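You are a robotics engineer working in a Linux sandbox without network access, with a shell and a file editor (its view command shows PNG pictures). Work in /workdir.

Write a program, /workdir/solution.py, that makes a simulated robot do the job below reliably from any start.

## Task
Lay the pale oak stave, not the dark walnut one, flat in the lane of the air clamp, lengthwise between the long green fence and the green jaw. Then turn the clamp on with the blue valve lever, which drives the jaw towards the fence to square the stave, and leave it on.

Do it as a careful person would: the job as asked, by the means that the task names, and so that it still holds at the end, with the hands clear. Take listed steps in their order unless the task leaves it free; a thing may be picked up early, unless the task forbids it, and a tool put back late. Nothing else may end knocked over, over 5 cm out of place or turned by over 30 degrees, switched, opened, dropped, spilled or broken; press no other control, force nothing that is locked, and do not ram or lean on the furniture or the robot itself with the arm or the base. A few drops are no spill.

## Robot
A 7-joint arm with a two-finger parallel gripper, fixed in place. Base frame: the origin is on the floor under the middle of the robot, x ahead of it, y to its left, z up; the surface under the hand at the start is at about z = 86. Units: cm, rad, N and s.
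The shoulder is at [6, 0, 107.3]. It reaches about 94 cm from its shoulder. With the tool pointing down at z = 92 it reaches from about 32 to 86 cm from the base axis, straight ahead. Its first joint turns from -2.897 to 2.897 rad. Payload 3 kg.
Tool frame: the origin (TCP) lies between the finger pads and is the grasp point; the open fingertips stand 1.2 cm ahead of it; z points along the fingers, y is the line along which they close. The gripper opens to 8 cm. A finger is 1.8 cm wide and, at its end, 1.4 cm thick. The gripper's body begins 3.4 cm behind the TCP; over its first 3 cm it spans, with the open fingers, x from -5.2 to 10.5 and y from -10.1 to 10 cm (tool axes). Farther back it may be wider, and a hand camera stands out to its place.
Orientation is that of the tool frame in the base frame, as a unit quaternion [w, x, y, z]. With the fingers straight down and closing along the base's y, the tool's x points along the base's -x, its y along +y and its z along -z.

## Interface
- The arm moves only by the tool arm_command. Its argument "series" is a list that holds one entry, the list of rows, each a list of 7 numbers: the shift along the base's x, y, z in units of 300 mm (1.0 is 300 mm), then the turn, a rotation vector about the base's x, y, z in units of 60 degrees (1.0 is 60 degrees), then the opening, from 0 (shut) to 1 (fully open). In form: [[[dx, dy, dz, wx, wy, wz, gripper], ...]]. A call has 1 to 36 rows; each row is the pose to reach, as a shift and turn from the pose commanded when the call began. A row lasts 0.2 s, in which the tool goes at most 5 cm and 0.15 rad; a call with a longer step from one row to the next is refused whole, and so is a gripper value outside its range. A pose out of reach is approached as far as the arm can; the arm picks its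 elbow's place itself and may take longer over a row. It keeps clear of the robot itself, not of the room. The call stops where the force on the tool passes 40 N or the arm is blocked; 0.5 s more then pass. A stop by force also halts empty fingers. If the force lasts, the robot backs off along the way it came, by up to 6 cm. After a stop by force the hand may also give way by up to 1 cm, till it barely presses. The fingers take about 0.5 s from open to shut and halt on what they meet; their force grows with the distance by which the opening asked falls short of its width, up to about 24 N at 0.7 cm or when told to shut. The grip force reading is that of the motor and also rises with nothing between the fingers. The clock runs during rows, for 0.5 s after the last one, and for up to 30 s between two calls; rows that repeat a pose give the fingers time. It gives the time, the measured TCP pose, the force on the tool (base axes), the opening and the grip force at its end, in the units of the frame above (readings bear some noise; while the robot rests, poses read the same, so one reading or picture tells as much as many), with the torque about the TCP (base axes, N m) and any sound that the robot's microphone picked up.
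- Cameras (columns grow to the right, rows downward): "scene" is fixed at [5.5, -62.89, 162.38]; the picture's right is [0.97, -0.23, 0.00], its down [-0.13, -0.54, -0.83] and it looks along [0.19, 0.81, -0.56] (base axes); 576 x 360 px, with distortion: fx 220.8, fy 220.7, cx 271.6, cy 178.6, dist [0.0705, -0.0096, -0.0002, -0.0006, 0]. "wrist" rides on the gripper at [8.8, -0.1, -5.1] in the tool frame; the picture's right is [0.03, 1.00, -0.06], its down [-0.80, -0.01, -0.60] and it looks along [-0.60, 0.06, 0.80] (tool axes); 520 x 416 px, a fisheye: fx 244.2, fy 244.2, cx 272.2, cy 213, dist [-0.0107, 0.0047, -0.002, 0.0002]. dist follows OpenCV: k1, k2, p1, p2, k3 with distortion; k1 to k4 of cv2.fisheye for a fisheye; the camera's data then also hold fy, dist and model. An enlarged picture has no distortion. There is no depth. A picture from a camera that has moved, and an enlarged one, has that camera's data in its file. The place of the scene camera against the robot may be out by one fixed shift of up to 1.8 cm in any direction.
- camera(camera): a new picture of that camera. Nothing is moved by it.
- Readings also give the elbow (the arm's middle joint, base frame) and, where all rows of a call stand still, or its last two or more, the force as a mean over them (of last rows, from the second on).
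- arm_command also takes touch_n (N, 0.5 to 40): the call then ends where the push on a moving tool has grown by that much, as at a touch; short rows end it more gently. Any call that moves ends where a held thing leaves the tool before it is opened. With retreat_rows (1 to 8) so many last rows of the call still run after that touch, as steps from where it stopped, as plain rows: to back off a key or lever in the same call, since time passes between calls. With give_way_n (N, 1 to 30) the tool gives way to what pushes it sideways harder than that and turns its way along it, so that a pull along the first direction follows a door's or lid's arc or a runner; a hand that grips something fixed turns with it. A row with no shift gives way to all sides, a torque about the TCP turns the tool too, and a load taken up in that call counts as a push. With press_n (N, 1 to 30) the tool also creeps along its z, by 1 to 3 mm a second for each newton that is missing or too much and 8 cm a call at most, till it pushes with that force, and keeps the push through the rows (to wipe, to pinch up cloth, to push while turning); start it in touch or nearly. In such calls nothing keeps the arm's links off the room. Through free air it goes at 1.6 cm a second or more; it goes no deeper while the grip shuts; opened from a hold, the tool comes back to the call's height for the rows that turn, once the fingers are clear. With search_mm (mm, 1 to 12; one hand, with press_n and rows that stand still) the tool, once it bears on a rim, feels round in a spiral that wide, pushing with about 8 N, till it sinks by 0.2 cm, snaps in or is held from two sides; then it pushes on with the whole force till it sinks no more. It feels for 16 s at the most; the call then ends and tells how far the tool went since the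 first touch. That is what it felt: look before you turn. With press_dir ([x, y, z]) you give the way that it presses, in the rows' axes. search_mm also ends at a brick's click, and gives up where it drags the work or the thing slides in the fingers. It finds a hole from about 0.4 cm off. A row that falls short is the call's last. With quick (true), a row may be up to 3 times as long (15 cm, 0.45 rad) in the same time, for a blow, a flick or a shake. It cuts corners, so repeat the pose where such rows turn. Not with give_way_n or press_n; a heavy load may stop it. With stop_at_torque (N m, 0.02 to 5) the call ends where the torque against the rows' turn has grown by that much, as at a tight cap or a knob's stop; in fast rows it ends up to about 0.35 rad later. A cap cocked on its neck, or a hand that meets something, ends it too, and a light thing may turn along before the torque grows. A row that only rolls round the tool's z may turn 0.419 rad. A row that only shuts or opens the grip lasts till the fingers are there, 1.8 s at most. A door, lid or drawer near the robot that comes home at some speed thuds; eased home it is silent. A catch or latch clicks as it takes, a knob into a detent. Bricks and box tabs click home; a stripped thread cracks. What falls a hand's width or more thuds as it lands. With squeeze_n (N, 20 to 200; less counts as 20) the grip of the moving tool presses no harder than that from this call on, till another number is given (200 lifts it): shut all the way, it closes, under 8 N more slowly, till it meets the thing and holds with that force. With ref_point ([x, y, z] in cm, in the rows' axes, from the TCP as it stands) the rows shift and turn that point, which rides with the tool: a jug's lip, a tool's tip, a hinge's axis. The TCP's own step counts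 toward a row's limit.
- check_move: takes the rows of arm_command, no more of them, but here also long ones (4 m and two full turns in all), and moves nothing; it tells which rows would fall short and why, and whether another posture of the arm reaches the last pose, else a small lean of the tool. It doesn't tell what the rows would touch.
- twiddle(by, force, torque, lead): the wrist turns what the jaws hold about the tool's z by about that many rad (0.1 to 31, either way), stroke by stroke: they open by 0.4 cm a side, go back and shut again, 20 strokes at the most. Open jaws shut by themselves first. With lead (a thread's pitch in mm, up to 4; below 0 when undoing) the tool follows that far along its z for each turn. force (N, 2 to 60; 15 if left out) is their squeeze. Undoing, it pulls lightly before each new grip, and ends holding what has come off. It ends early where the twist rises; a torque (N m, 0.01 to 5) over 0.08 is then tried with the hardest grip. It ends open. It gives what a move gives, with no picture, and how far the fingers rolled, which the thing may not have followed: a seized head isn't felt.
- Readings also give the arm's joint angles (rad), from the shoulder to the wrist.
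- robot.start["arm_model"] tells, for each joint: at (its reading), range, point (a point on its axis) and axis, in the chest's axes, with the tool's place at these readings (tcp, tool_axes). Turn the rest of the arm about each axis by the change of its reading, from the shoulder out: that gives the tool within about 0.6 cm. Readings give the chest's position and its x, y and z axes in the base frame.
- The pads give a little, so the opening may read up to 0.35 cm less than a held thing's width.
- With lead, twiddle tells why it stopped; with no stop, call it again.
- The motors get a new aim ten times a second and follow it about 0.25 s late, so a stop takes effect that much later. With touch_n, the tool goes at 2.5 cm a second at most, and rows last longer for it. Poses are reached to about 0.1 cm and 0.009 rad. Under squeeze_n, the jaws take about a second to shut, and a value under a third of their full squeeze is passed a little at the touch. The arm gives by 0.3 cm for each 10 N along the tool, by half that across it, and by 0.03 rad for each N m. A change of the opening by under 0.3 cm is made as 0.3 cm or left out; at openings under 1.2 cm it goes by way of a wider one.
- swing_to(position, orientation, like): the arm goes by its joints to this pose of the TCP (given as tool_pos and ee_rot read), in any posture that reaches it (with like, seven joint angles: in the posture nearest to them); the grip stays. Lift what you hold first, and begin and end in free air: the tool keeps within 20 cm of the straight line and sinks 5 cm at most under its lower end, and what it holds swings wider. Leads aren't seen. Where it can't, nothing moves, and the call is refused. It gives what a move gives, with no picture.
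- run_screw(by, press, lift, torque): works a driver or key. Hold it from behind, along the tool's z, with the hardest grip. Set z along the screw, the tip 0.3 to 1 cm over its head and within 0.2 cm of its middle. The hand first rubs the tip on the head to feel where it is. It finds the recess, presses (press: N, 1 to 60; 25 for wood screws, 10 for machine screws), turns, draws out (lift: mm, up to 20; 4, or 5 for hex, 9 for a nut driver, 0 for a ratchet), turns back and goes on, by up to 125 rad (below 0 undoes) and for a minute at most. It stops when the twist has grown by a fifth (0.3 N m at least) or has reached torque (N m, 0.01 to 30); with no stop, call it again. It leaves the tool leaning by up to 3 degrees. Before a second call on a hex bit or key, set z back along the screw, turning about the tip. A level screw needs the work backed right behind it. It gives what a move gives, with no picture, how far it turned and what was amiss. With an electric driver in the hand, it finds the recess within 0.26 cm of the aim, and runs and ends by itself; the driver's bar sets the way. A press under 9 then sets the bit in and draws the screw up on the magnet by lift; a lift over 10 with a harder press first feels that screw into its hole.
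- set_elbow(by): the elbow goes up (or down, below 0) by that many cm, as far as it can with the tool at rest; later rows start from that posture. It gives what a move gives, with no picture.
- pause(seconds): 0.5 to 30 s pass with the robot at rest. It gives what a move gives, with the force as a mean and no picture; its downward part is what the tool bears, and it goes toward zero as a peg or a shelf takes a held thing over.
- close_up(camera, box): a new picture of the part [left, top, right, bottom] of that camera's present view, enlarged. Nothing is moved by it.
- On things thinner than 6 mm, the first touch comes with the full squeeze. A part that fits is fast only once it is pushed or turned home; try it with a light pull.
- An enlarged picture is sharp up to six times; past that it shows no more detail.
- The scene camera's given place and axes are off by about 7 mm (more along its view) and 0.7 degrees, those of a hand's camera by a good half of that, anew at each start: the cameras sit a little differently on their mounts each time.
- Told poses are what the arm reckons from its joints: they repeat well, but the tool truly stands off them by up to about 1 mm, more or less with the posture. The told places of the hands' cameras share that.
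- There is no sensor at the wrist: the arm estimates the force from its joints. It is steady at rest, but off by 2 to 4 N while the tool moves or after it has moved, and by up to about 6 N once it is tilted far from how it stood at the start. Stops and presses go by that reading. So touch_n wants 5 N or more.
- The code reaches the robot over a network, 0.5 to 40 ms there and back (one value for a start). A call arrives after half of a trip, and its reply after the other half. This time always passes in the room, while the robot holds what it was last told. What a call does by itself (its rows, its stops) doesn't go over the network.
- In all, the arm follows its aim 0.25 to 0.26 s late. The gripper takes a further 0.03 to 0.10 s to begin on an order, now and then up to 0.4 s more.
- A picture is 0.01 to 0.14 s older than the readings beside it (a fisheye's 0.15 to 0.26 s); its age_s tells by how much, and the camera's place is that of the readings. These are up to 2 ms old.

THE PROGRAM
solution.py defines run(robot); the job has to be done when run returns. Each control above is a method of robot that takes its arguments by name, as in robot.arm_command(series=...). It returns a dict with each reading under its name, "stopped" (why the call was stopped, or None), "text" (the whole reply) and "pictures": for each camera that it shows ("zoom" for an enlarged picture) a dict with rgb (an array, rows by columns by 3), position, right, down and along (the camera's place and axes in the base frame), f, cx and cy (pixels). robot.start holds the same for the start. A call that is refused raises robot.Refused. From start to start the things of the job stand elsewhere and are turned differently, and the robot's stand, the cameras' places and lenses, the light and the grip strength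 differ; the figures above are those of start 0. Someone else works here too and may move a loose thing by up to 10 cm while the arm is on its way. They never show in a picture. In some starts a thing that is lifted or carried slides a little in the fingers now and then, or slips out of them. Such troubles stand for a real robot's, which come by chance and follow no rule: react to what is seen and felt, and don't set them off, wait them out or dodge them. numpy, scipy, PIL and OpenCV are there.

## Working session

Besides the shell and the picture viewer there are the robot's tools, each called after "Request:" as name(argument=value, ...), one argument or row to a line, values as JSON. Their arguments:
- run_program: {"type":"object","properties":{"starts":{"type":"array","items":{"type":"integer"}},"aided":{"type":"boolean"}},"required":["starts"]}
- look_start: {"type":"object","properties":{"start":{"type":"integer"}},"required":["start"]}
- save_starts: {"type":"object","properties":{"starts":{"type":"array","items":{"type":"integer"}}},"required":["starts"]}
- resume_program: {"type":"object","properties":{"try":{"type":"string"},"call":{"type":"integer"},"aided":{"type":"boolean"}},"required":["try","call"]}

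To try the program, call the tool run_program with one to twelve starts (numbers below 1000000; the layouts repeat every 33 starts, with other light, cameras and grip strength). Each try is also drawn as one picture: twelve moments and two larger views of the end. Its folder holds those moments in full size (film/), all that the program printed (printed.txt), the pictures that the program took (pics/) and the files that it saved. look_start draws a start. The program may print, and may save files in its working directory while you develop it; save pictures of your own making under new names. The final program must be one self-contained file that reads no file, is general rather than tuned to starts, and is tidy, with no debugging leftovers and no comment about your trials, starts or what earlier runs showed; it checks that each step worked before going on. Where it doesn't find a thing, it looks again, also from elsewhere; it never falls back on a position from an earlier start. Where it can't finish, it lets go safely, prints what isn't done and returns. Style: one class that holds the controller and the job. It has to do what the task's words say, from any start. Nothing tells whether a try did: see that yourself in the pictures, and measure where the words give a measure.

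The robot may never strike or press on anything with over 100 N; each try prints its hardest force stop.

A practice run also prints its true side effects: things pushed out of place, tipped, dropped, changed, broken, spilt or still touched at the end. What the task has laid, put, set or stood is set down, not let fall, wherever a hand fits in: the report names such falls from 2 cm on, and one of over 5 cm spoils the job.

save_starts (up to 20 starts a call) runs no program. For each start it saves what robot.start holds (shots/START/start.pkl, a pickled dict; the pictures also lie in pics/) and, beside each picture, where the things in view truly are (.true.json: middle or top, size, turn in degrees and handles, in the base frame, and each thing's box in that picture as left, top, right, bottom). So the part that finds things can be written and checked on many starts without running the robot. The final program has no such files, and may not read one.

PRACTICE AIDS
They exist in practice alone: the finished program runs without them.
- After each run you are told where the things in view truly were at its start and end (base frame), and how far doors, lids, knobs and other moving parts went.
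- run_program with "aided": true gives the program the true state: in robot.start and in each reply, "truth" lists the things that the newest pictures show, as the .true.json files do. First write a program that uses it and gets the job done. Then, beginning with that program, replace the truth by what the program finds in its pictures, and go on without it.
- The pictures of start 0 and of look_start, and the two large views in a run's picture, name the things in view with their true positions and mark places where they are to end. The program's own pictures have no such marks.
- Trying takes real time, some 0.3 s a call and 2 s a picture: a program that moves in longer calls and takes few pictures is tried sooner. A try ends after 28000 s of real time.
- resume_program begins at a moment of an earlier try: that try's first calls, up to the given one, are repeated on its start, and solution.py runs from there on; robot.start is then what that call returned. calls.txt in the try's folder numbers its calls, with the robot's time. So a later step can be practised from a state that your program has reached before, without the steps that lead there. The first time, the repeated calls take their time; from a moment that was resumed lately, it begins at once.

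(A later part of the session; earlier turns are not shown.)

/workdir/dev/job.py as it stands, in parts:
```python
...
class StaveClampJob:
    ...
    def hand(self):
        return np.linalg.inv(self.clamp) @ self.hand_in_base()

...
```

```bash
cd /workdir && cat dev/job.py && cat dev/common.py dev/t_coarse.py && ls runs shots
```

```text
"""Lay the oak stave in the lane of the air clamp, then open the clamp's valve.

Lengths are in cm, angles in rad, and a pose is a 4 x 4 matrix. The job is planned in
the clamp's frame: its origin is on the bed in the middle of the lane, x runs along the
lane away from the valve's end, y from the fence towards the jaw, and z up. The hand's
frame sits at the TCP, with z up the fingers, y along their closing line and the camera
towards -x.
"""
import cv2
import numpy as np
from scipy.ndimage import gaussian_filter1d
from scipy.optimize import least_squares
from scipy.spatial.transform import Rotation


class StaveClampJob:
    # Shapes, as the low and high corners of boxes.
    PLATE = np.array([[-24.0, -12.5, -2.0], [24.0, 42.5, 0.0]])
    FENCE = np.array([[-22.0, -12.5, 0.0], [22.0, -9.5, 4.0]])
    JAW = np.array([[-15.0, 9.5, 0.2], [15.0, 12.5, 3.5]])
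    CYLINDER = np.array([[-4.5, 17.0, 0.0], [4.5, 41.0, 7.5]])
    STAVE = np.array([[-13.0, -3.0, -1.5], [13.0, 3.0, 1.5]])
    BENCH_Z = -2.0
    PIVOT = np.array([-15.0, 29.5, 9.0])
    LEVER_OPEN = np.pi / 2

    # Weights of red, green and blue by which a face stands out from what borders it.
    GREEN = np.array([-0.8, 1.0, 0.4])
    DARK = np.array([-0.7, 0.0, 0.2])
    PALE = np.array([0.3, 0.4, 0.3])

    TOOL_IN_HAND = np.diag([-1.0, 1.0, -1.0, 1.0])
    TIP = 1.2               # fingertips below the TCP
    PALM = 3.4              # gripper body above the TCP
    FREE_STEP = 4.0         # travel per row through free air
    GUARDED_STEP = 0.5      # travel per row where something may be met
    TOUCH_N = 7.0
    MAX_ROWS = 36

    CARRY_Z = 3.0           # the carried stave's middle, so that it just clears the bed
    MOUTH_X = -38.0         # the carried stave's middle as it passes the fence's end
    CLEAR_PLACE = (-29.0, -21.0)    # on the bench, where the whole hand has room
    MAX_PICKS = 12
    MAX_PUSHES = 4

    def __init__(self, robot):
        self.robot = robot
        self.reading = robot.start
        self.aim = self.hand_in_base()
        self.opening = 1.0
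        self.clamp = self.pose(z=86.0 - self.BENCH_Z)   # the clamp's frame in the base frame
        self.mount = np.zeros(6)                        # error of the hand camera's told pose

    # ------------------------------------------------------------------ the job

    def run(self):
        steps = [("find the clamp", self.locate_clamp),
                 ("lay the oak stave in the lane", self.lay_stave),
                 ("turn the valve on", self.open_valve),
                 ("confirm the result", self.confirm)]
        for index, (_, step) in enumerate(steps):
            try:
                step()
            except (RuntimeError, self.robot.Refused) as trouble:
                self.let_go()
                print(f"Stopped: {trouble}. Not done:", "; ".join(s[0] for s in steps[index:]))
                return

    def locate_clamp(self):
        """Find the clamp, then fix its pose and the camera's error by sight and touch."""
        for view in self.search_views():
            if not self.spot_clamp(view):
                continue
            x, _, z = self.hand()[:3, 3]
            self.travel(self.pose(min(x, -32.0), 0, max(z, 32.0)))
            views = [self.look_from(self.pose(-24, 2, 30, pitch=0.25))]
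            if not self.spot_clamp(views[0]):
                continue
            self.align_clamp(views, height_known=False)
            views.append(self.look_from(self.pose(-15, -5, 22, yaw=1.1)))
            views.append(self.look_from(self.pose(-15, 5, 22, yaw=-1.1)))
            if self.align_clamp(views, height_known=False):
                self.feel_bed()
                if self.align_clamp(views, height_known=True):
                    return
        raise RuntimeError("the clamp was not found")

    def search_views(self):
        """Yield the first picture, then pictures from a sweep high up and near the base."""
        yield self.make_view(self.robot.start["pictures"]["wrist"])
        heading = np.arctan2(*self.robot.start["tool_pos"][1::-1])
        for turn in (0.0, -0.5, -1.0, -0.25, 0.5, 1.0):
            station = self.pose(yaw=heading + turn) @ self.pose(42, 0, 130)
            yield self.look_from(np.linalg.inv(self.clamp) @ station)

    def feel_bed(self):
        """Take the bed's height from a light touch with the shut fingers."""
        self.opening = 0.0
        for x, y in ((-18.0, 0.0), (-21.0, 16.0)):
            self.travel(self.pose(x, y, 14))
            self.travel(self.pose(x, y, 6.5))
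            missed = self.move(self.pose(x, y, self.TIP - 2.0), step=0.25, touch=self.TOUCH_N)
            height = self.hand()[2, 3] - self.TIP
            self.rise(14)
            if not missed and abs(height) < 1.8:
                self.clamp = self.clamp @ self.pose(z=height)
                self.opening = 1.0
                return
        raise RuntimeError("the clamp's bed was not felt where it was seen")

    def lay_stave(self):
        """Look, grip and carry, afresh after each upset, till the stave is set down in the lane."""
        if self.read_lever() > self.LEVER_OPEN / 2:
            raise RuntimeError("the valve is on already, so the lane is not safe to reach into")
        stave = self.find_stave(self.pose(-15, -20))
        for _ in range(self.MAX_PICKS):
            grip, balanced = self.plan_grip(stave)
            laid = False
            if grip is None:
                self.slide_clear(stave)
            elif self.take(stave, grip):
                hold = np.linalg.inv(stave) @ grip
                if balanced:
                    laid = self.carry(stave, hold)
                else:
                    self.draw_clear(stave, hold)
                stave = self.hand() @ np.linalg.inv(hold)
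            self.release()
            stave = self.find_stave(stave)
            if laid and self.lies_in_lane(stave, sideways=2.0):
                return
        raise RuntimeError("the stave would not stay in the fingers or in the lane")

    def plan_grip(self, stave):
        """Return a hand pose that has room at the stave, and whether it is fit for carrying.

        That is a deep grip at the middle, else any grip to draw it along by, else None.
        """
        shape = self.hand_shape()
        for stations, least_depth in (((0.0,), 2.1), (np.arange(-11.75, -4.0, 0.25), 0.7)):
            grips = [stave @ self.pose(x, 0, 0.1) for x in stations]
            lifts = [self.lift_needed(self.apply(grip, shape)) for grip in grips]
            best = np.argmin(np.add(lifts, 0.02 * np.abs(np.add(stations, 9.0))))
            if self.STAVE[1, 2] + self.TIP - 0.1 - lifts[best] >= least_depth:
                return self.pose(z=lifts[best]) @ grips[best], stations[best] == 0.0
        return None, False

    def hover(self, stave, target):
        """Come down to just over the stave, above the target; is the stave still in its place?"""
        over = self.pose(z=stave[2, 3] + 4.5 - target[2, 3]) @ target
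        self.travel(self.pose(z=5.0) @ over)
        if not self.move(over, touch=self.TOUCH_N):
            return False
        if not self.still_there(self.look(), stave):
            print("The stave is not where it was; looking again.")
            return False
        return True

    def take(self, stave, grip):
        """Shut the fingers on the stave; is it held?"""
        if not (self.hover(stave, grip) and self.move(grip, touch=self.TOUCH_N)):
            return False
        self.set_opening(0.0)
        return self.holding()

    def draw_clear(self, stave, hold):
        """Draw the stave by its end along what it lies on, away from the fence."""
        self.move(self.pose(z=0.15) @ self.clear_place(stave) @ hold, touch=12.0)

    def slide_clear(self, stave):
        """Slide a stave that no finger fits beside along the fence, by the fingertips on its top."""
        self.opening = 0.0
        top = stave @ self.pose(-3.0, 0, self.STAVE[1, 2] + self.TIP)
        if not self.hover(stave, top):
            return
        if not self.move(self.pose(z=-0.8) @ top, step=0.2, touch=self.TOUCH_N):
            self.move(self.pose(-9.0) @ self.hand(), step=0.4, press=10.0)
            self.move(self.pose(z=2.0) @ self.hand(), step=self.GUARDED_STEP)

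    def clear_place(self, stave):
        """The nearest pose of the lying stave at which its middle can be gripped."""
        x, y, z = stave[:3, 3]
        if y > self.FENCE[0, 1]:
            return self.pose(x, 0, z, pitch=-np.arcsin(stave[2, 0]))
        return self.pose(min(x, self.CLEAR_PLACE[0]), self.CLEAR_PLACE[1], z)

    def carry(self, stave, hold):
        """Carry the stave round the fence's end into the lane and set it down; did that work?

        On this way a stave that slips lands flat, not on the fence or off the bench.
        """
        x, y, z = stave[:3, 3]
        outside = y < self.FENCE[0, 1]
        corners = [(self.MOUTH_X, min(y, -19.0))] if outside and x > self.MOUTH_X + 1 else []
        corners += [(self.MOUTH_X if outside or x < self.MOUTH_X + 3 else x, 0.0), (0.0, 0.0)]
        lifted = self.pose(z=self.CARRY_Z - z) @ stave @ hold
        route = [self.pose(*corner, self.CARRY_Z) @ hold for corner in corners]
        arrived = (self.move(lifted, step=self.GUARDED_STEP) and self.holding()
                   and all(self.move(leg, touch=10.0) and self.holding() for leg in route))
        if not (self.set_down() and self.holding()):
            print("The stave left the fingers; picking it up again.")
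            return False
        return arrived

    def set_down(self):
        """Lower what the fingers hold till it bears on something; did it?"""
        if self.reading["finger_gap"] < 2.0:
            return False
        drop = self.hand()[2, 3] - (self.BENCH_Z + self.TIP - 0.3)
        return not self.move(self.pose(z=-drop) @ self.hand(), step=0.2, touch=6.0)

    def release(self):
        """Open the fingers and take the hand straight up."""
        self.set_opening(1.0)
        self.rise(13)

    def lies_in_lane(self, stave, sideways):
        """Does the stave lie flat and lengthwise on the bed, level with the jaw?"""
        x, y, z = stave[:3, 3]
        return (abs(x) < 2.0 and abs(y) < sideways and abs(z - self.STAVE[1, 2]) < 0.3
                and abs(stave[1, 0]) < 0.07 and abs(stave[2, 0]) < 0.03)

    def open_valve(self):
        """Push the lever round to its stop, and again if it is seen to stand short of it."""
        angle = self.read_lever()
        for _ in range(self.MAX_PUSHES):
            self.push_lever(angle)
            angle = self.read_lever()
            if angle > self.LEVER_OPEN - 0.07:
                print(f"The valve lever stands at {np.degrees(angle):.0f} degrees.")
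                return
        raise RuntimeError(f"the lever stays at {np.degrees(angle):.0f} degrees")

    def push_lever(self, angle):
        """Sweep the lever from this angle to its stop with the side of the shut fingers."""
        self.opening = 0.0
        behind = self.pusher(angle, gap=1.2)
        self.travel(self.pose(z=8.0) @ behind)
        self.travel(self.pose(z=3.5) @ behind)
        nearly = max(angle, self.LEVER_OPEN - 0.1)
        arc = [self.pusher(a) for a in np.linspace(angle, nearly, int((nearly - angle) / 0.05) + 2)]
        if self.move(behind, touch=self.TOUCH_N) and self.move(*arc, step=0.4):
            self.move(self.pusher(self.LEVER_OPEN, gap=-1.2), step=0.07, touch=6.0)
            angle = self.LEVER_OPEN
        else:
            offset = self.hand()[:3, 3] - self.PIVOT
            angle = np.arctan2(offset[1], offset[0])
        back = self.pose(1.2 * np.sin(angle), -1.2 * np.cos(angle))
        self.move(back @ self.hand(), step=self.GUARDED_STEP)
        self.rise(17)

    def pusher(self, angle, gap=0.0):
        """The hand's pose with the fingers' leading corner this far behind the lever's grip.

        The hand stays broadside to the air pipe, which rises just beyond the open lever.
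        """
        corner = self.apply(self.pose(*self.PIVOT, yaw=angle), np.array([7.4, -0.8 - gap, 0.2]))
        return self.pose(*(corner + [1.2, -0.8, 0.0]), yaw=np.pi / 2)

    def confirm(self):
        """Take the hand clear, look at the lane once more and tell how things stand."""
        self.opening = 1.0
        self.travel(self.pose(-30, 12, 26, yaw=np.pi / 2))
        for station in (self.pose(-26, 0, 30), self.pose(-16, -2, 30, pitch=0.15)):
            view = self.look_from(station)
            stave = self.spot_stave(view)
            if stave is not None and self.lies_in_lane(stave, sideways=7.0):
                print(f"The stave lies in the lane, {stave[0, 3]:.1f} cm along and "
                      f"{stave[1, 3]:.1f} cm across from its middle. "
                      f"The jaw has advanced by {self.jaw_travel(view):.1f} cm.")
                return
        raise RuntimeError("the stave is not seen in the lane any more")

    def let_go(self):
        """Set down whatever is held and take the hand clear."""
        try:
            if self.opening == 0.0:
                self.set_down()
            if self.reading["finger_gap"] > 2.0:
                self.set_opening(1.0)
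            self.rise(22)
        except self.robot.Refused as refusal:
            print(f"The hand could not be taken clear: {refusal}")

    # ------------------------------------------------------------------ seeing

    def look_from(self, station):
        self.travel(station)
        return self.look()

    def look(self):
        return self.make_view(self.robot.camera(camera="wrist")["pictures"]["wrist"])

    def make_view(self, picture):
        """A hand camera picture, with the camera's and the hand's pose in the base frame."""
        camera = np.eye(4)
        camera[:3] = np.column_stack([picture[key] for key in ("right", "down", "along", "position")])
        image = cv2.GaussianBlur(np.asarray(picture["rgb"], np.float32), (0, 0), 0.7)
        return dict(picture, image=image, camera=camera, hand=self.hand_in_base(),
                    gap=self.reading["finger_gap"])

    def camera_pose(self, view, mount):
        return np.linalg.inv(self.clamp) @ view["camera"] @ self.pose(*mount)

    def sample(self, view, points):
        """Colours at a grid of points, and which of them are in view and not behind the hand."""
        camera = self.camera_pose(view, self.mount)
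        x, y, z = np.moveaxis(self.apply(np.linalg.inv(camera), points), -1, 0)
        radius = np.hypot(x, y) + 1e-9
        angle = np.arctan2(radius, z)
        scale = angle * np.polyval([*view["dist"][3::-1], 1.0], angle ** 2) / radius
        column = (view["cx"] + view["f"] * x * scale).astype(np.float32)
        row = (view["cy"] + view["fy"] * y * scale).astype(np.float32)
        colours = cv2.remap(view["image"], column, row, cv2.INTER_LINEAR)
        height, width = view["image"].shape[:2]
        seen = (angle < 0.93) & (column > 1) & (column < width - 2) & (row > 1) & (row < height - 2)
< truncated lines 318-398 >
... away == 0, (away > 0) & (away < 1.6)
            template = (inside / inside.sum() - around / around.sum()).astype(np.float32)
            _, score, _, (column, row) = cv2.minMaxLoc(cv2.matchTemplate(pale, template, cv2.TM_CCORR))
            matches.append((score, [*points[row + reach, column + reach, :2], z, yaw, 0.0, 0.0]))
        return max(matches)

    def still_there(self, view, stave):
        """Does a close picture show both sides and an end of the stave at this pose?"""
        _, _, _, sides, offsets = self.trace(view, stave, self.STAVE, self.PALE, 1.0)
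        there = [np.sum(np.abs(offsets[sides == side]) < 0.5) > max(2, np.sum(sides == side) / 2)
                 for side in range(4)]
        return any(there[:2]) and all(there[2:])

    def read_lever(self):
        """The lever's angle from shut, by the direction of its blue grip from the pivot."""
        angles = np.radians(np.arange(-10, 100.1, 0.5))
        grip = self.grid(5.0, 9.0, -0.75, 0.75, 0.25, 0.0).reshape(-1, 3)
        points = np.array([self.apply(self.pose(*self.PIVOT, yaw=angle), grip) for angle in angles])
        for place in ((-21, 27, 21), (-25, 22, 24)):
            colours, seen = self.sample(self.look_from(self.pose(*place, yaw=np.pi / 2)), points)
            red, green, blue = np.moveaxis(colours, -1, 0)
            blueness = np.clip((blue - np.maximum(red, green)) / (blue + 10) / 0.15 - 0.8, 0, 1)
            scores = (blueness * seen).mean(axis=1)
            if scores.max() > 0.6:
                weights = np.maximum(scores - 0.8 * scores.max(), 0)
                return np.average(angles, weights=weights * (np.abs(angles - angles[scores.argmax()]) < 0.12))
        raise RuntimeError("the valve lever was not found")

    def jaw_travel(self, view):
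        """How far the jaw stands from its rest, towards the fence."""
        travels = np.arange(0.0, 13.0, 0.1)
        top = self.grid(*self.JAW[:, 0], *self.JAW[:, 1], 0.5, self.JAW[1, 2]).reshape(-1, 3)
        colours, seen = self.sample(view, top - travels[:, None, None] * [0, 1, 0])
        return travels[np.argmax((self.greenness(colours) * colours[..., 1] * seen).mean(axis=1))]

    def trace(self, view, pose, box, colour, reach):
        """Look for a box's outline within reach of where the pose puts it.

        For each station in view, return its point and edge direction on the box, the camera's
        ray to the edge found, its side (-x, +x, -y, +y) and the edge's offset (inf for none).
        """
        camera = self.camera_pose(view, self.mount)
        eye = self.apply(np.linalg.inv(pose), camera[:3, 3])
        points, normals, sides = [], [], []
        for side, (axis, end) in enumerate(((0, 0), (0, 1), (1, 0), (1, 1))):
            normal = np.eye(3)[axis] * (2 * end - 1)
            low, high = box[:, 1 - axis] + [0.6, -0.6]
            for along in np.linspace(low, high, int(np.clip(2 * (high - low), 5, 30))):
                point = np.full(3, box[1, 2] - 0.05)
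                point[axis], point[1 - axis] = box[end, axis] - 0.05 * normal[axis], along
                if box is self.PLATE and (eye - point) @ normal > 0:
                    point[2] = box[0, 2]        # the plate's sides are as dark as its top
                points.append(point)
                normals.append(normal)
                sides.append(side)
        points, normals, sides = np.array(points), np.array(normals), np.array(sides)

        offsets = np.arange(-reach - 0.2, reach + 0.21, 0.04)
        profile = self.apply(pose, points[:, None] + offsets[:, None] * normals[:, None])
        colours, seen = self.sample(view, profile)
        usable = seen.all(axis=1)
        for other in (self.FENCE, self.JAW, self.CYLINDER):
            if other is not box:
                usable &= ~self.hidden(camera[:3, 3], self.apply(pose, points), other)
        fall = -gaussian_filter1d(colours @ colour, 2.5, order=1)
        best = np.argmax(fall * np.exp(-0.7 * (offsets / reach) ** 2), axis=1)
        index = np.arange(len(best))
        rays = self.apply(np.linalg.inv(camera), profile[index, best])
        rays /= np.linalg.norm(rays, axis=1, keepdims=True)
        found = np.where(fall[index, best] > 0.6, offsets[best], np.inf)
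        return [part[usable] for part in (points, np.cross(normals, [0, 0, 1]), rays, sides, found)]

    def align(self, views, faces, guess, spread, calibrate=False):
        """Fit the pose numbers of some boxes, and if asked the camera's error, to their outlines.

        spread tells how far each number may be from its guess. Return the numbers and, for
        each of the four sides, the share of its stations that fit (nan if it is out of view).
        """
        prior = np.r_[guess, np.zeros(6)]
        spread = np.r_[spread, np.repeat([0.45, 0.007], 3) * calibrate]
        free = spread > 0
        state = np.r_[guess, self.mount]

        def pixel_errors(traces):
            errors = []
            for view, (points, edges, rays, _, offsets) in traces:
                to_camera = np.linalg.inv(self.camera_pose(view, state[6:])) @ self.pose(*state[:6])
                planes = np.cross(self.apply(to_camera, points), edges @ to_camera[:3, :3].T)
                error = view["f"] * (planes * rays).sum(axis=1) / np.linalg.norm(planes, axis=1)
                errors.append(np.where(np.isfinite(offsets), error, 99.0))
            return np.concatenate(errors)

        def misfit(values, traces, scale):
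            state[free] = values
            errors = pixel_errors(traces) / scale
            return np.r_[np.sign(errors) * np.sqrt(np.log1p(errors ** 2)), (state - prior)[free] / spread[free]]

        for reach in (2.0, 1.2, 0.7, 0.4):
            traces = [(view, self.trace(view, self.pose(*state[:6]), box, colour, reach))
                      for view in views for box, colour in faces]
            state[free] = least_squares(misfit, state[free], x_scale=spread[free], max_nfev=10,
                                        args=(traces, 1.5 * reach)).x
            self.mount = state[6:].copy()
        fits = np.abs(pixel_errors(traces)) < 1.5
        sides = np.concatenate([trace[3] for _, trace in traces])
        support = [fits[sides == side].mean() if np.sum(sides == side) > 2 else np.nan for side in range(4)]
        return state[:6], np.array(support)

    @staticmethod
    def greenness(colours):
        red, green, blue = np.moveaxis(colours, -1, 0)
        return np.clip((green - red) / (green + red + 10) / 0.12, 0, 1) * (green > 0.85 * blue)

    # ------------------------------------------------------------------ moving

    def hand_in_base(self):
        w, x, y, z = self.reading["ee_rot"]
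        tool = self.pose(*self.reading["tool_pos"])
        tool[:3, :3] = Rotation.from_quat([x, y, z, w]).as_matrix()
        return tool @ self.TOOL_IN_HAND

    def hand(self):
        return np.linalg.inv(self.clamp) @ self.hand_in_base()

    def holding(self):
        return self.opening == 0.0 and abs(self.reading["finger_gap"] - 2 * self.STAVE[1, 1]) < 0.5

    def set_opening(self, opening):
        if opening != self.opening:
            self.opening = opening
            self.send([self.aim] * 5, {})

    def rise(self, height):
        hand = self.hand()
        if hand[2, 3] < height:
            self.move(self.pose(z=height - hand[2, 3]) @ hand, step=2.0)

    def travel(self, target):
        """Go to a pose through free air."""
        if not self.move(target):
            raise RuntimeError(f"a free move ended early ({self.reading['stopped'] or 'out of reach'})")

    def move(self, *targets, step=None, touch=None, press=None):
        """Take the hand in straight lines through these poses; did it get there unstopped?"""
        step = step or (self.GUARDED_STEP if touch else self.FREE_STEP)
        goals, last = [], self.aim
        for target in targets:
            target = self.clamp @ target
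            shift, turn = self.difference(last, target)
            rows = int(max(np.linalg.norm(shift) / step, np.linalg.norm(turn) / (0.033 * step))) + 1
            for share in np.arange(1, rows + 1) / rows:
                goal = self.pose(*(last[:3, 3] + share * shift))
                goal[:3, :3] = Rotation.from_rotvec(share * turn).as_matrix() @ last[:3, :3]
                goals.append(goal)
            last = target
        goals.append(last)
        options = {name: value for name, value in (("touch_n", touch), ("press_n", press)) if value}
        return all(self.send(goals[first:first + self.MAX_ROWS], options)
                   for first in range(0, len(goals), self.MAX_ROWS))

    def send(self, goals, options):
        """Run one arm command through hand poses in the base frame; did it reach the last?"""
        rows = []
        for goal in goals:
            shift, turn = self.difference(self.aim, goal)
            rows.append(np.r_[shift / 30.0, turn / np.radians(60), self.opening].tolist())
        self.reading = self.robot.arm_command(series=[rows], **options)
        stopped = self.reading["stopped"] is not None
        # Under load the arm gives, and stands off the pose that later rows count from.
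        loaded = np.linalg.norm(self.reading["force"]) > 8.0
        self.aim = goals[-1] if loaded and not stopped else self.hand_in_base()
        return not stopped and np.linalg.norm(self.aim[:3, 3] - goals[-1][:3, 3]) < 1.5

    # ------------------------------------------------------------------ geometry

    def hand_shape(self):
        """Points on the outside of the open fingers and under the gripper's body and camera."""
        fingers = [(x, side * y, z) for x in (-1.05, 1.05) for side in (-1, 1)
                   for z in np.arange(-self.TIP, self.PALM, 0.2)
                   for y in (4.0, min(5.4 + 0.34 * (z + self.TIP), 6.7))]
        body = self.grid(-3.5, 5.5, -10.25, 10.25, 0.5, self.PALM)
        camera = self.grid(-12, -4, -3, 3, 1.0, self.PALM - 0.5)
        return np.vstack([fingers, body.reshape(-1, 3), camera.reshape(-1, 3)])

    def lift_needed(self, points):
        """How far these points have to go up to be clear of the bench and the clamp."""
        ground = np.full(len(points), self.BENCH_Z)
        for box in (self.PLATE, self.JAW, self.FENCE, self.CYLINDER):
            ground[self.distance(points, box) < 0.35] = box[1, 2]
        return max(0.0, np.max(ground + 0.25 - points[:, 2]))

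    @staticmethod
    def pose(x=0.0, y=0.0, z=0.0, yaw=0.0, pitch=0.0, roll=0.0):
        matrix = np.eye(4)
        matrix[:3, :3] = Rotation.from_euler("ZYX", [yaw, pitch, roll]).as_matrix()
        matrix[:3, 3] = x, y, z
        return matrix

    @staticmethod
    def apply(pose, points):
        return points @ pose[:3, :3].T + pose[:3, 3]

    @staticmethod
    def difference(start, end):
        """The shift and the rotation vector that lead from one pose to another."""
        return end[:3, 3] - start[:3, 3], Rotation.from_matrix(end[:3, :3] @ start[:3, :3].T).as_rotvec()

    @staticmethod
    def grid(x0, x1, y0, y1, cell, z):
        x, y = np.meshgrid(np.arange(x0, x1 + cell / 2, cell), np.arange(y0, y1 + cell / 2, cell))
        return np.dstack([x, y, np.full_like(x, z)])

    @staticmethod
    def distance(points, box):
        """Level distance of points from a box; zero over it."""
        flat = points[..., :2]
        return np.linalg.norm(flat - np.clip(flat, box[0, :2], box[1, :2]), axis=-1)

    @staticmethod
    def hidden(eye, points, box):
        """Which points lie behind or in a box, seen from the eye."""
        rays = points - eye + 1e-9
        first, second = (box[0] - eye) / rays, (box[1] - eye) / rays
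        enter, leave = np.minimum(first, second).max(axis=-1), np.maximum(first, second).min(axis=-1)
        return (enter < leave) & (enter < 1.0) & (leave > 0.0)


def run(robot):
    StaveClampJob(robot).run()
import pickle,json,numpy as np,cv2
def load(s):
    d=pickle.load(open(f'/workdir/shots/{s}/start.pkl','rb'))
    th={}
    for c in ['scene','wrist']:
        for t in json.load(open(f'/workdir/shots/{s}/pics/000_{c}.true.json'))['things']: th[t['name']]=t
    return d,th
def frame(th):
    o=np.array(th['air clamp bed']['top']); p=np.array(th['air clamp valve']['pivot'])
    d=p-o; a=np.arctan2(d[1],d[0])-np.arctan2(29.5,-15)
    a=(a+np.pi)%(2*np.pi)-np.pi
    return o,a
def Rz(a): return np.array([[np.cos(a),-np.sin(a),0],[np.sin(a),np.cos(a),0],[0,0,1]])
def project(pic,P):
    P=np.asarray(P,float); q=P-np.asarray(pic['position'])
    x=q@np.asarray(pic['right']);y=q@np.asarray(pic['down']);z=q@np.asarray(pic['along'])
    k=pic.get('dist'); fy=pic.get('fy',pic['f'])
    if pic.get('model')=='fisheye':
        r=np.hypot(x,y)+1e-9; t=np.arctan2(r,z); t2=t*t
        s=t*(1+t2*(k[0]+t2*(k[1]+t2*(k[2]+t2*k[3]))))/r
        a,b=x*s,y*s
    else:
        z=np.maximum(z,1e-3);a,b=x/z,y/z
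        if k is not None:
            r2=np.minimum(a*a+b*b,4); s=1+r2*(k[0]+r2*(k[1]+r2*k[4]))
            a,b=a*s+2*k[2]*a*b+k[3]*(r2+2*a*a),b*s+k[2]*(r2+2*b*b)+2*k[3]*a*b
    return np.stack([pic['cx']+pic['f']*a,pic['cy']+fy*b],-1)
def ortho(pic,o,a,z,u0,u1,v0,v1,res):
    U,V=np.meshgrid(np.arange(u0,u1,res),np.arange(v1,v0,-res))
    P=np.stack([U,V,U*0+z],-1)@Rz(a).T+o
    m=project(pic,P).astype(np.float32)
    return cv2.remap(pic['rgb'],m[...,0],m[...,1],cv2.INTER_CUBIC)
def loadpic(p):
    d=json.load(open(p[:-4]+'.json')); d={k:(np.array(v) if isinstance(v,list) else v) for k,v in d.items()}
    d['rgb']=cv2.imread(p)[...,::-1].copy(); return d
from common import *
import os,time,re
src=open('job.py').read().replace("        if best_score < 0","        self.score=best_score\n        if best_score < 0"); ns={}; exec(src,ns); J=ns['StaveClampJob']
np.set_printoptions(precision=1,suppress=True)
class R: pass
res=[]
for s in sorted(map(int,os.listdir('../shots'))):
    d,th=load(s); o,a=frame(th); r=R(); r.start=d; j=J(r); t=time.time()
    ok=j.spot_clamp(j.make_view(d['pictures']['wrist']))
    e=np.linalg.inv(J.pose(*o,a))@j.clamp
    p=d['pictures']['wrist']; yy,xx=np.nonzero(p['rgb'].max(2)<12); rr=np.hypot(xx-p['cx'],yy-p['cy']); h=np.bincount(rr.astype(int)); yy,xx=np.nonzero(p['rgb'].max(2)>-1); H=np.bincount(np.hypot(xx-p['cx'],yy-p['cy']).astype(int)); rad=np.argmax(h/H[:len(h)]>0.3)
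    res.append((s,j.score,*e[:2,3],np.degrees(np.arctan2(e[1,0],e[0,0])),time.time()-t,rad,rad/p['f']))
res=np.array(res); np.set_printoptions(precision=2); print(res.min(0),res.max(0)); print(res[np.argsort(res[:,1])[:6]])
runs:
002_start1
004_start7
005_start7
006_start7
007_start16
007_start2
007_start28
007_start4
008_start12
008_start13
008_start14
009_start10
009_start12
009_start16
009_start2
009_start3
009_start7

shots:
0
1
10
1000
1001
1002
1003
1004
1005
1006
1007
1008
1009
1010
1011
1012
106
11
12
13
14
15
16
17
18
19
2
20
21
22
23
24
25
26
27
28
29
3
30
31
32
36
4
40
5
58
6
69
7
73
8
9
91
```

```bash
cd /workdir && sed -n 312,402p dev/job.py
```

```text
        column = (view["cx"] + view["f"] * x * scale).astype(np.float32)
        row = (view["cy"] + view["fy"] * y * scale).astype(np.float32)
        colours = cv2.remap(view["image"], column, row, cv2.INTER_LINEAR)
        height, width = view["image"].shape[:2]
        seen = (angle < 0.93) & (column > 1) & (column < width - 2) & (row > 1) & (row < height - 2)

        to_hand = np.linalg.inv(view["hand"]) @ self.clamp
        eye, points = (to_hand @ camera)[:3, 3], self.apply(to_hand, points)
        inner, outer = view["gap"] / 2 - 0.3, view["gap"] / 2 + 2.8
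        for box in ([[-1.2, inner, -1.4], [1.2, outer, 4.0]], [[-1.2, -outer, -1.4], [1.2, -inner, 4.0]],
                    [[-1.8, -10.5, self.PALM], [3.0, 10.5, 30.0]]):
            seen &= ~self.hidden(eye, points, np.array(box))
        return colours, seen

    def spot_clamp(self, view):
        """Put the clamp's frame where the fence, jaw and plate match the picture; did they?"""
        points = self.grid(-125, 125, -125, 125, 1.0, self.FENCE[1, 2] - 1.0)
        colours, seen = self.sample(view, points)
        red, _, blue = np.moveaxis(colours, -1, 0)
        woody = np.clip((red - blue) / (red + blue + 10) / 0.06 - 2.0, -1, 1)
        features = (np.dstack([self.greenness(colours), woody]) * seen[..., None]).astype(np.float32)
        patch = self.grid(-50, 50, -50, 50, 1.0, 0.0)
        best_score, best_pose = 0.0, None
        for yaw in np.radians(np.arange(-180, 180, 2.5)):
            local = self.apply(self.pose(yaw=-yaw), patch)
            to_bars = np.minimum(self.distance(local, self.FENCE), self.distance(local, self.JAW))
            to_plate = self.distance(local, self.PLATE)
            masks = [to_bars == 0, (to_bars > 1) & (to_bars < 5), (to_plate > 1) & (to_plate < 5), to_plate == 0]
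            bars, by_bars, by_plate, plate = (mask / mask.sum() for mask in masks)
            template = np.dstack([bars - by_bars, 0.25 * (by_plate - plate)]).astype(np.float32)
            _, score, _, (column, row) = cv2.minMaxLoc(cv2.matchTemplate(features, template, cv2.TM_CCORR))
            if score > best_score:
                best_score, best_pose = score, self.pose(*points[row + 50, column + 50, :2], yaw=yaw)
        if best_score < 0.55:
            return False
        self.clamp = self.clamp @ best_pose
        return True

    def align_clamp(self, views, height_known):
        """Refine the clamp's frame and the camera's error by the clamp's edges; do they fit?"""
        faces = [(self.FENCE, self.GREEN), (self.JAW, self.GREEN), (self.PLATE, self.DARK)]
        spread = [3.0, 3.0, 0.0 if height_known else 1.5, 0.1, 0.0, 0.0]
        found, support = self.align(views, faces, np.zeros(6), spread, calibrate=True)
        self.clamp = self.clamp @ self.pose(*found)
        return np.nanmean(support) > 0.55

    def find_stave(self, near):
        """Return the oak stave's pose, looking first at the given pose, then all round the clamp."""
        x, y = np.clip(near[:2, 3], (-34, -26), (-8, 4))
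        for place in ((x, y, 20), (-24, -20, 28), (-12, 0, 26), (-32, -6, 24), (-8, -22, 20)):
            stave = self.spot_stave(self.look_from(self.pose(*place, pitch=0.3)))
            if stave is not None:
                return stave
        raise RuntimeError("the oak stave was not found")

    def spot_stave(self, view):
        """The pose of the pale stave in this picture, or None."""
        levels = np.array([self.BENCH_Z, 0.0]) + self.STAVE[1, 2]
        guesses = sorted((self.match_stave(view, z) for z in (*levels, levels.mean())), reverse=True)
        for score, guess in guesses:
            if score < 0.25:
                break
            found, support = self.align([view], [(self.STAVE, self.PALE)], guess, [3, 3, 2, 0.2, 0.15, 0])
            level = levels[np.argmin(np.abs(levels - found[2]))]
            if abs(found[4]) < 0.05 and abs(found[2] - level) < 0.6:
                found[2], found[4] = level, 0.0
                found, support = self.align([view], [(self.STAVE, self.PALE)], found, [3, 3, 0, 0.2, 0, 0])
            if np.all(np.nan_to_num(support) > 0.5):
                return self.pose(*found)
        return None

    def match_stave(self, view, z):
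        """Score and pose numbers of the best stave-sized patch at this height that is paler than the bench."""
        cell, reach = 0.4, 38
        points = self.grid(-62, 42, -50, 26, cell, z + self.STAVE[1, 2])
        colours, seen = self.sample(view, points)
        woody = seen & (colours[..., 0] > 1.15 * colours[..., 2] + 5)
        if not woody.any():
            return 0.0, []
        light = np.log(colours @ self.PALE + 5)
        pale = (np.clip((light - np.median(light[woody])) / 0.3, 0, 1) * woody).astype(np.float32)
        patch = self.grid(-reach * cell, reach * cell, -reach * cell, reach * cell, cell, 0.0)
        matches = []
        for yaw in np.radians(np.arange(-90, 90, 2.5)):
            away = self.distance(self.apply(self.pose(yaw=-yaw), patch), self.STAVE)
            inside, around = away == 0, (away > 0) & (away < 1.6)
            template = (inside / inside.sum() - around / around.sum()).astype(np.float32)
            _, score, _, (column, row) = cv2.minMaxLoc(cv2.matchTemplate(pale, template, cv2.TM_CCORR))
            matches.append((score, [*points[row + reach, column + reach, :2], z, yaw, 0.0, 0.0]))
        return max(matches)
```

View /workdir/start0/pics/000_wrist.png

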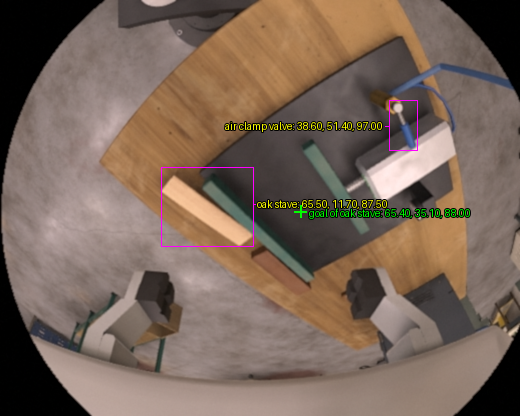

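```bash
cd /workdir && cat > dev/wrap.py <<'EOF'


# ---- development logging ----
import time as _time
_Base = StaveClampJob
class StaveClampJob(_Base):
    def __init__(self, robot):
        self.logf = open("log.txt", "w"); self.npic = 0
        super().__init__(robot)
    def log(self, *a):
        print(f"[{self.reading['t']:.1f}]", *a, file=self.logf, flush=True)
    @staticmethod
    def fmt(p):
        if p is None: return "None"
        e = Rotation.from_matrix(p[:3, :3]).as_euler("ZYX", degrees=True)
        return "(%.2f %.2f %.2f | %.1f %.1f %.1f)" % (*p[:3, 3], *e)
    def look(self):
        self.npic += 1; self.log("look", self.npic, self.fmt(self.hand()))
        v = super().look()
        import pickle
        pickle.dump(dict(view={k: x for k, x in v.items() if k != "image"}, clamp=self.clamp, mount=self.mount), open(f"view{self.npic:02d}.pkl", "wb"))
        return v
    def send(self, goals, options):
        r = super().send(goals, options); d = self.reading
        self.log("  send", len(goals), options, "op", self.opening, "->", r, self.fmt(self.hand()), "F", np.round(self.clamp[:3,:3].T @ d["force"], 1), "gap", d["finger_gap"], d["finger_force"], d["stopped"], d.get("sound") or "")
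        return r
    def align(self, views, faces, guess, spread, calibrate=False):
        r = super().align(views, faces, guess, spread, calibrate)
        self.log("  align", np.round(guess, 2), "->", np.round(r[0], 3), np.round(r[1], 2), np.round(self.mount, 3) if calibrate else "")
        return r
def _wrap(name):
    f = getattr(_Base, name)
    def g(self, *a, **k):
        r = f(self, *a, **k)
        def s(x):
            if isinstance(x, np.ndarray) and x.shape == (4, 4): return self.fmt(x)
            if isinstance(x, (tuple, list)): return [s(y) for y in x]
            if isinstance(x, (float, np.floating)): return round(float(x), 3)
            return x
        self.log(name, "=>", s(r), ("clamp " + self.fmt(self.clamp)) if "clamp" in name or "bed" in name else ("base " + self.fmt(self.clamp @ r)) if name == "spot_stave" and r is not None else "")
        return r
    setattr(StaveClampJob, name, g)
for _n in "spot_clamp align_clamp feel_bed plan_grip hover take carry set_down spot_stave match_stave still_there read_lever jaw_travel slide_clear draw_clear".split():
    if hasattr(_Base, _n): _wrap(_n)
EOF
sed -i 's/best_score < 0.55/best_score < 0.4/' dev/job.py
cat dev/job.py dev/wrap.py > solution.py
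```

```text
(no output)
```

Request:
run_program(
  starts=[0,7,13,28],
)

```text
start 0: the program ran to its end; ended at 131 s after 58 calls; force stops 0; side effects: none; picture: runs/011_start0/film.png
truly, at the start (base frame, cm): oak stave middle [65.5, 11.7, 87.5], turned 45.0 degrees; air clamp bed top [65.4, 35.1, 88.0], turned 39.0 degrees; air clamp valve middle [38.6, 51.4, 97.0], turned to 0.0 degrees (shut 0.0, open 90.0)
truly, at the end (base frame, cm): oak stave middle [65.5, 35.2, 89.5], turned 39.0 degrees; air clamp bed top [65.4, 35.1, 88.0], turned 39.0 degrees; air clamp valve middle [32.5, 52.1, 97.0], turned to 90.0 degrees (shut 0.0, open 90.0); air clamp jaw middle [58.5, 43.7, 89.9], slid to 0.0 (shut 0.0, open 11.0)
truly, parts that move: air clamp valve turns from 0 (shut) to 90 (open) degrees: 0 at the start, 0 to 90 on the way, 90 at the end; air clamp jaw slides from 0 (shut) to 110 (open) mm: 0 at the start, 0 to 0 on the way, 0 at the end; stave tenons drawer slides from 0 (shut) to 408 (open) mm: 71.4 at the start, 71.4 to 71.4 on the way, 71.4 at the end
The valve lever stands at 88 degrees.
The stave lies in the lane, -0.0 cm along and -0.0 cm across from its middle. The jaw has advanced by 0.6 cm.

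start 7: the program ran to its end; ended at 162 s after 78 calls; force stops 0; side effects: none; picture: runs/011_start7/film.png
truly, at the start (base frame, cm): oak stave middle [66.5, 24.8, 88.2], turned 45.0 degrees; air clamp bed top [65.5, 45.9, 88.7], turned 43.0 degrees; air clamp valve middle [37.7, 60.3, 97.7], turned to 0.0 degrees (shut 0.0, open 90.0)
truly, at the end (base frame, cm): oak stave middle [65.5, 45.8, 90.2], turned 43.0 degrees; air clamp bed top [65.5, 45.9, 88.7], turned 43.0 degrees; air clamp valve middle [31.5, 60.5, 97.7], turned to 90.0 degrees (shut 0.0, open 90.0); air clamp jaw middle [58.0, 53.9, 90.6], slid to 0.0 (shut 0.0, open 11.0)
truly, parts that move: air clamp valve turns from 0 (shut) to 90 (open) degrees: 0 at the start, 0 to 90 on the way, 90 at the end; air clamp jaw slides from 0 (shut) to 110 (open) mm: 0 at the start, 0 to 0 on the way, 0 at the end
The stave left the fingers; picking it up again.
The stave left the fingers; picking it up again.
The valve lever stands at 90 degrees.
The stave lies in the lane, -0.1 cm along and -0.1 cm across from its middle. The jaw has advanced by 0.5 cm.

start 13: the program ran to its end; ended at 150 s after 74 calls; force stops 0; side effects: none; picture: runs/011_start13/film.png
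truly, at the start (base frame, cm): oak stave middle [73.8, 13.1, 87.4], turned 45.0 degrees; air clamp bed top [70.2, 39.9, 88.0], turned 42.0 degrees; air clamp valve middle [42.7, 54.9, 97.0], turned to 0.0 degrees (shut 0.0, open 90.0)
truly, at the end (base frame, cm): oak stave middle [70.1, 39.9, 89.4], turned 41.0 degrees; air clamp valve middle [39.8, 56.4, 97.0], turned to 43.2 degrees (shut 0.0, open 90.0); air clamp jaw middle [62.9, 48.1, 89.8], slid to 0.0 (shut 0.0, open 11.0)
truly, parts that move: air clamp valve turns from 0 (shut) to 90 (open) degrees: 0 at the start, 0 to 43.2 on the way, 43.2 at the end; air clamp jaw slides from 0 (shut) to 110 (open) mm: 0 at the start, 0 to 0 on the way, 0 at the end; stave tenons drawer slides from 0 (shut) to 408 (open) mm: 78.2 at the start, 78.2 to 78.2 on the way, 78.2 at the end
The stave is not where it was; looking again.
Stopped: the lever stays at 42 degrees. Not done: turn the valve on; confirm the result

start 28: the program ran to its end; ended at 123 s after 53 calls; force stops 0; side effects: none; picture: runs/011_start28/film.png
truly, at the start (base frame, cm): oak stave middle [66.4, 22.1, 87.7], turned 46.0 degrees; air clamp bed top [58.1, 48.4, 88.2], turned 49.0 degrees; air clamp valve middle [28.9, 59.8, 97.2], turned to 0.0 degrees (shut 0.0, open 90.0)
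truly, at the end (base frame, cm): oak stave middle [58.1, 48.5, 89.7], turned 49.0 degrees; air clamp bed top [58.1, 48.4, 88.2], turned 49.0 degrees; air clamp valve middle [23.0, 59.6, 97.2], turned to 85.3 degrees (shut 0.0, open 90.0); air clamp jaw middle [49.8, 55.6, 90.1], slid to 0.0 (shut 0.0, open 11.0)
truly, parts that move: air clamp valve turns from 0 (shut) to 90 (open) degrees: 0 at the start, 0 to 85.3 on the way, 85.3 at the end; air clamp jaw slides from 0 (shut) to 110 (open) mm: 0 at the start, 0 to 0 on the way, 0 at the end; stave tenons drawer slides from 0 (shut) to 408 (open) mm: 0 at the start, 0 to 0 on the way, 0 at the end
The stave is not where it was; looking again.
The valve lever stands at 87 degrees.
The stave lies in the lane, 0.1 cm along and 0.1 cm across from its middle. The jaw has advanced by 0.4 cm.
```

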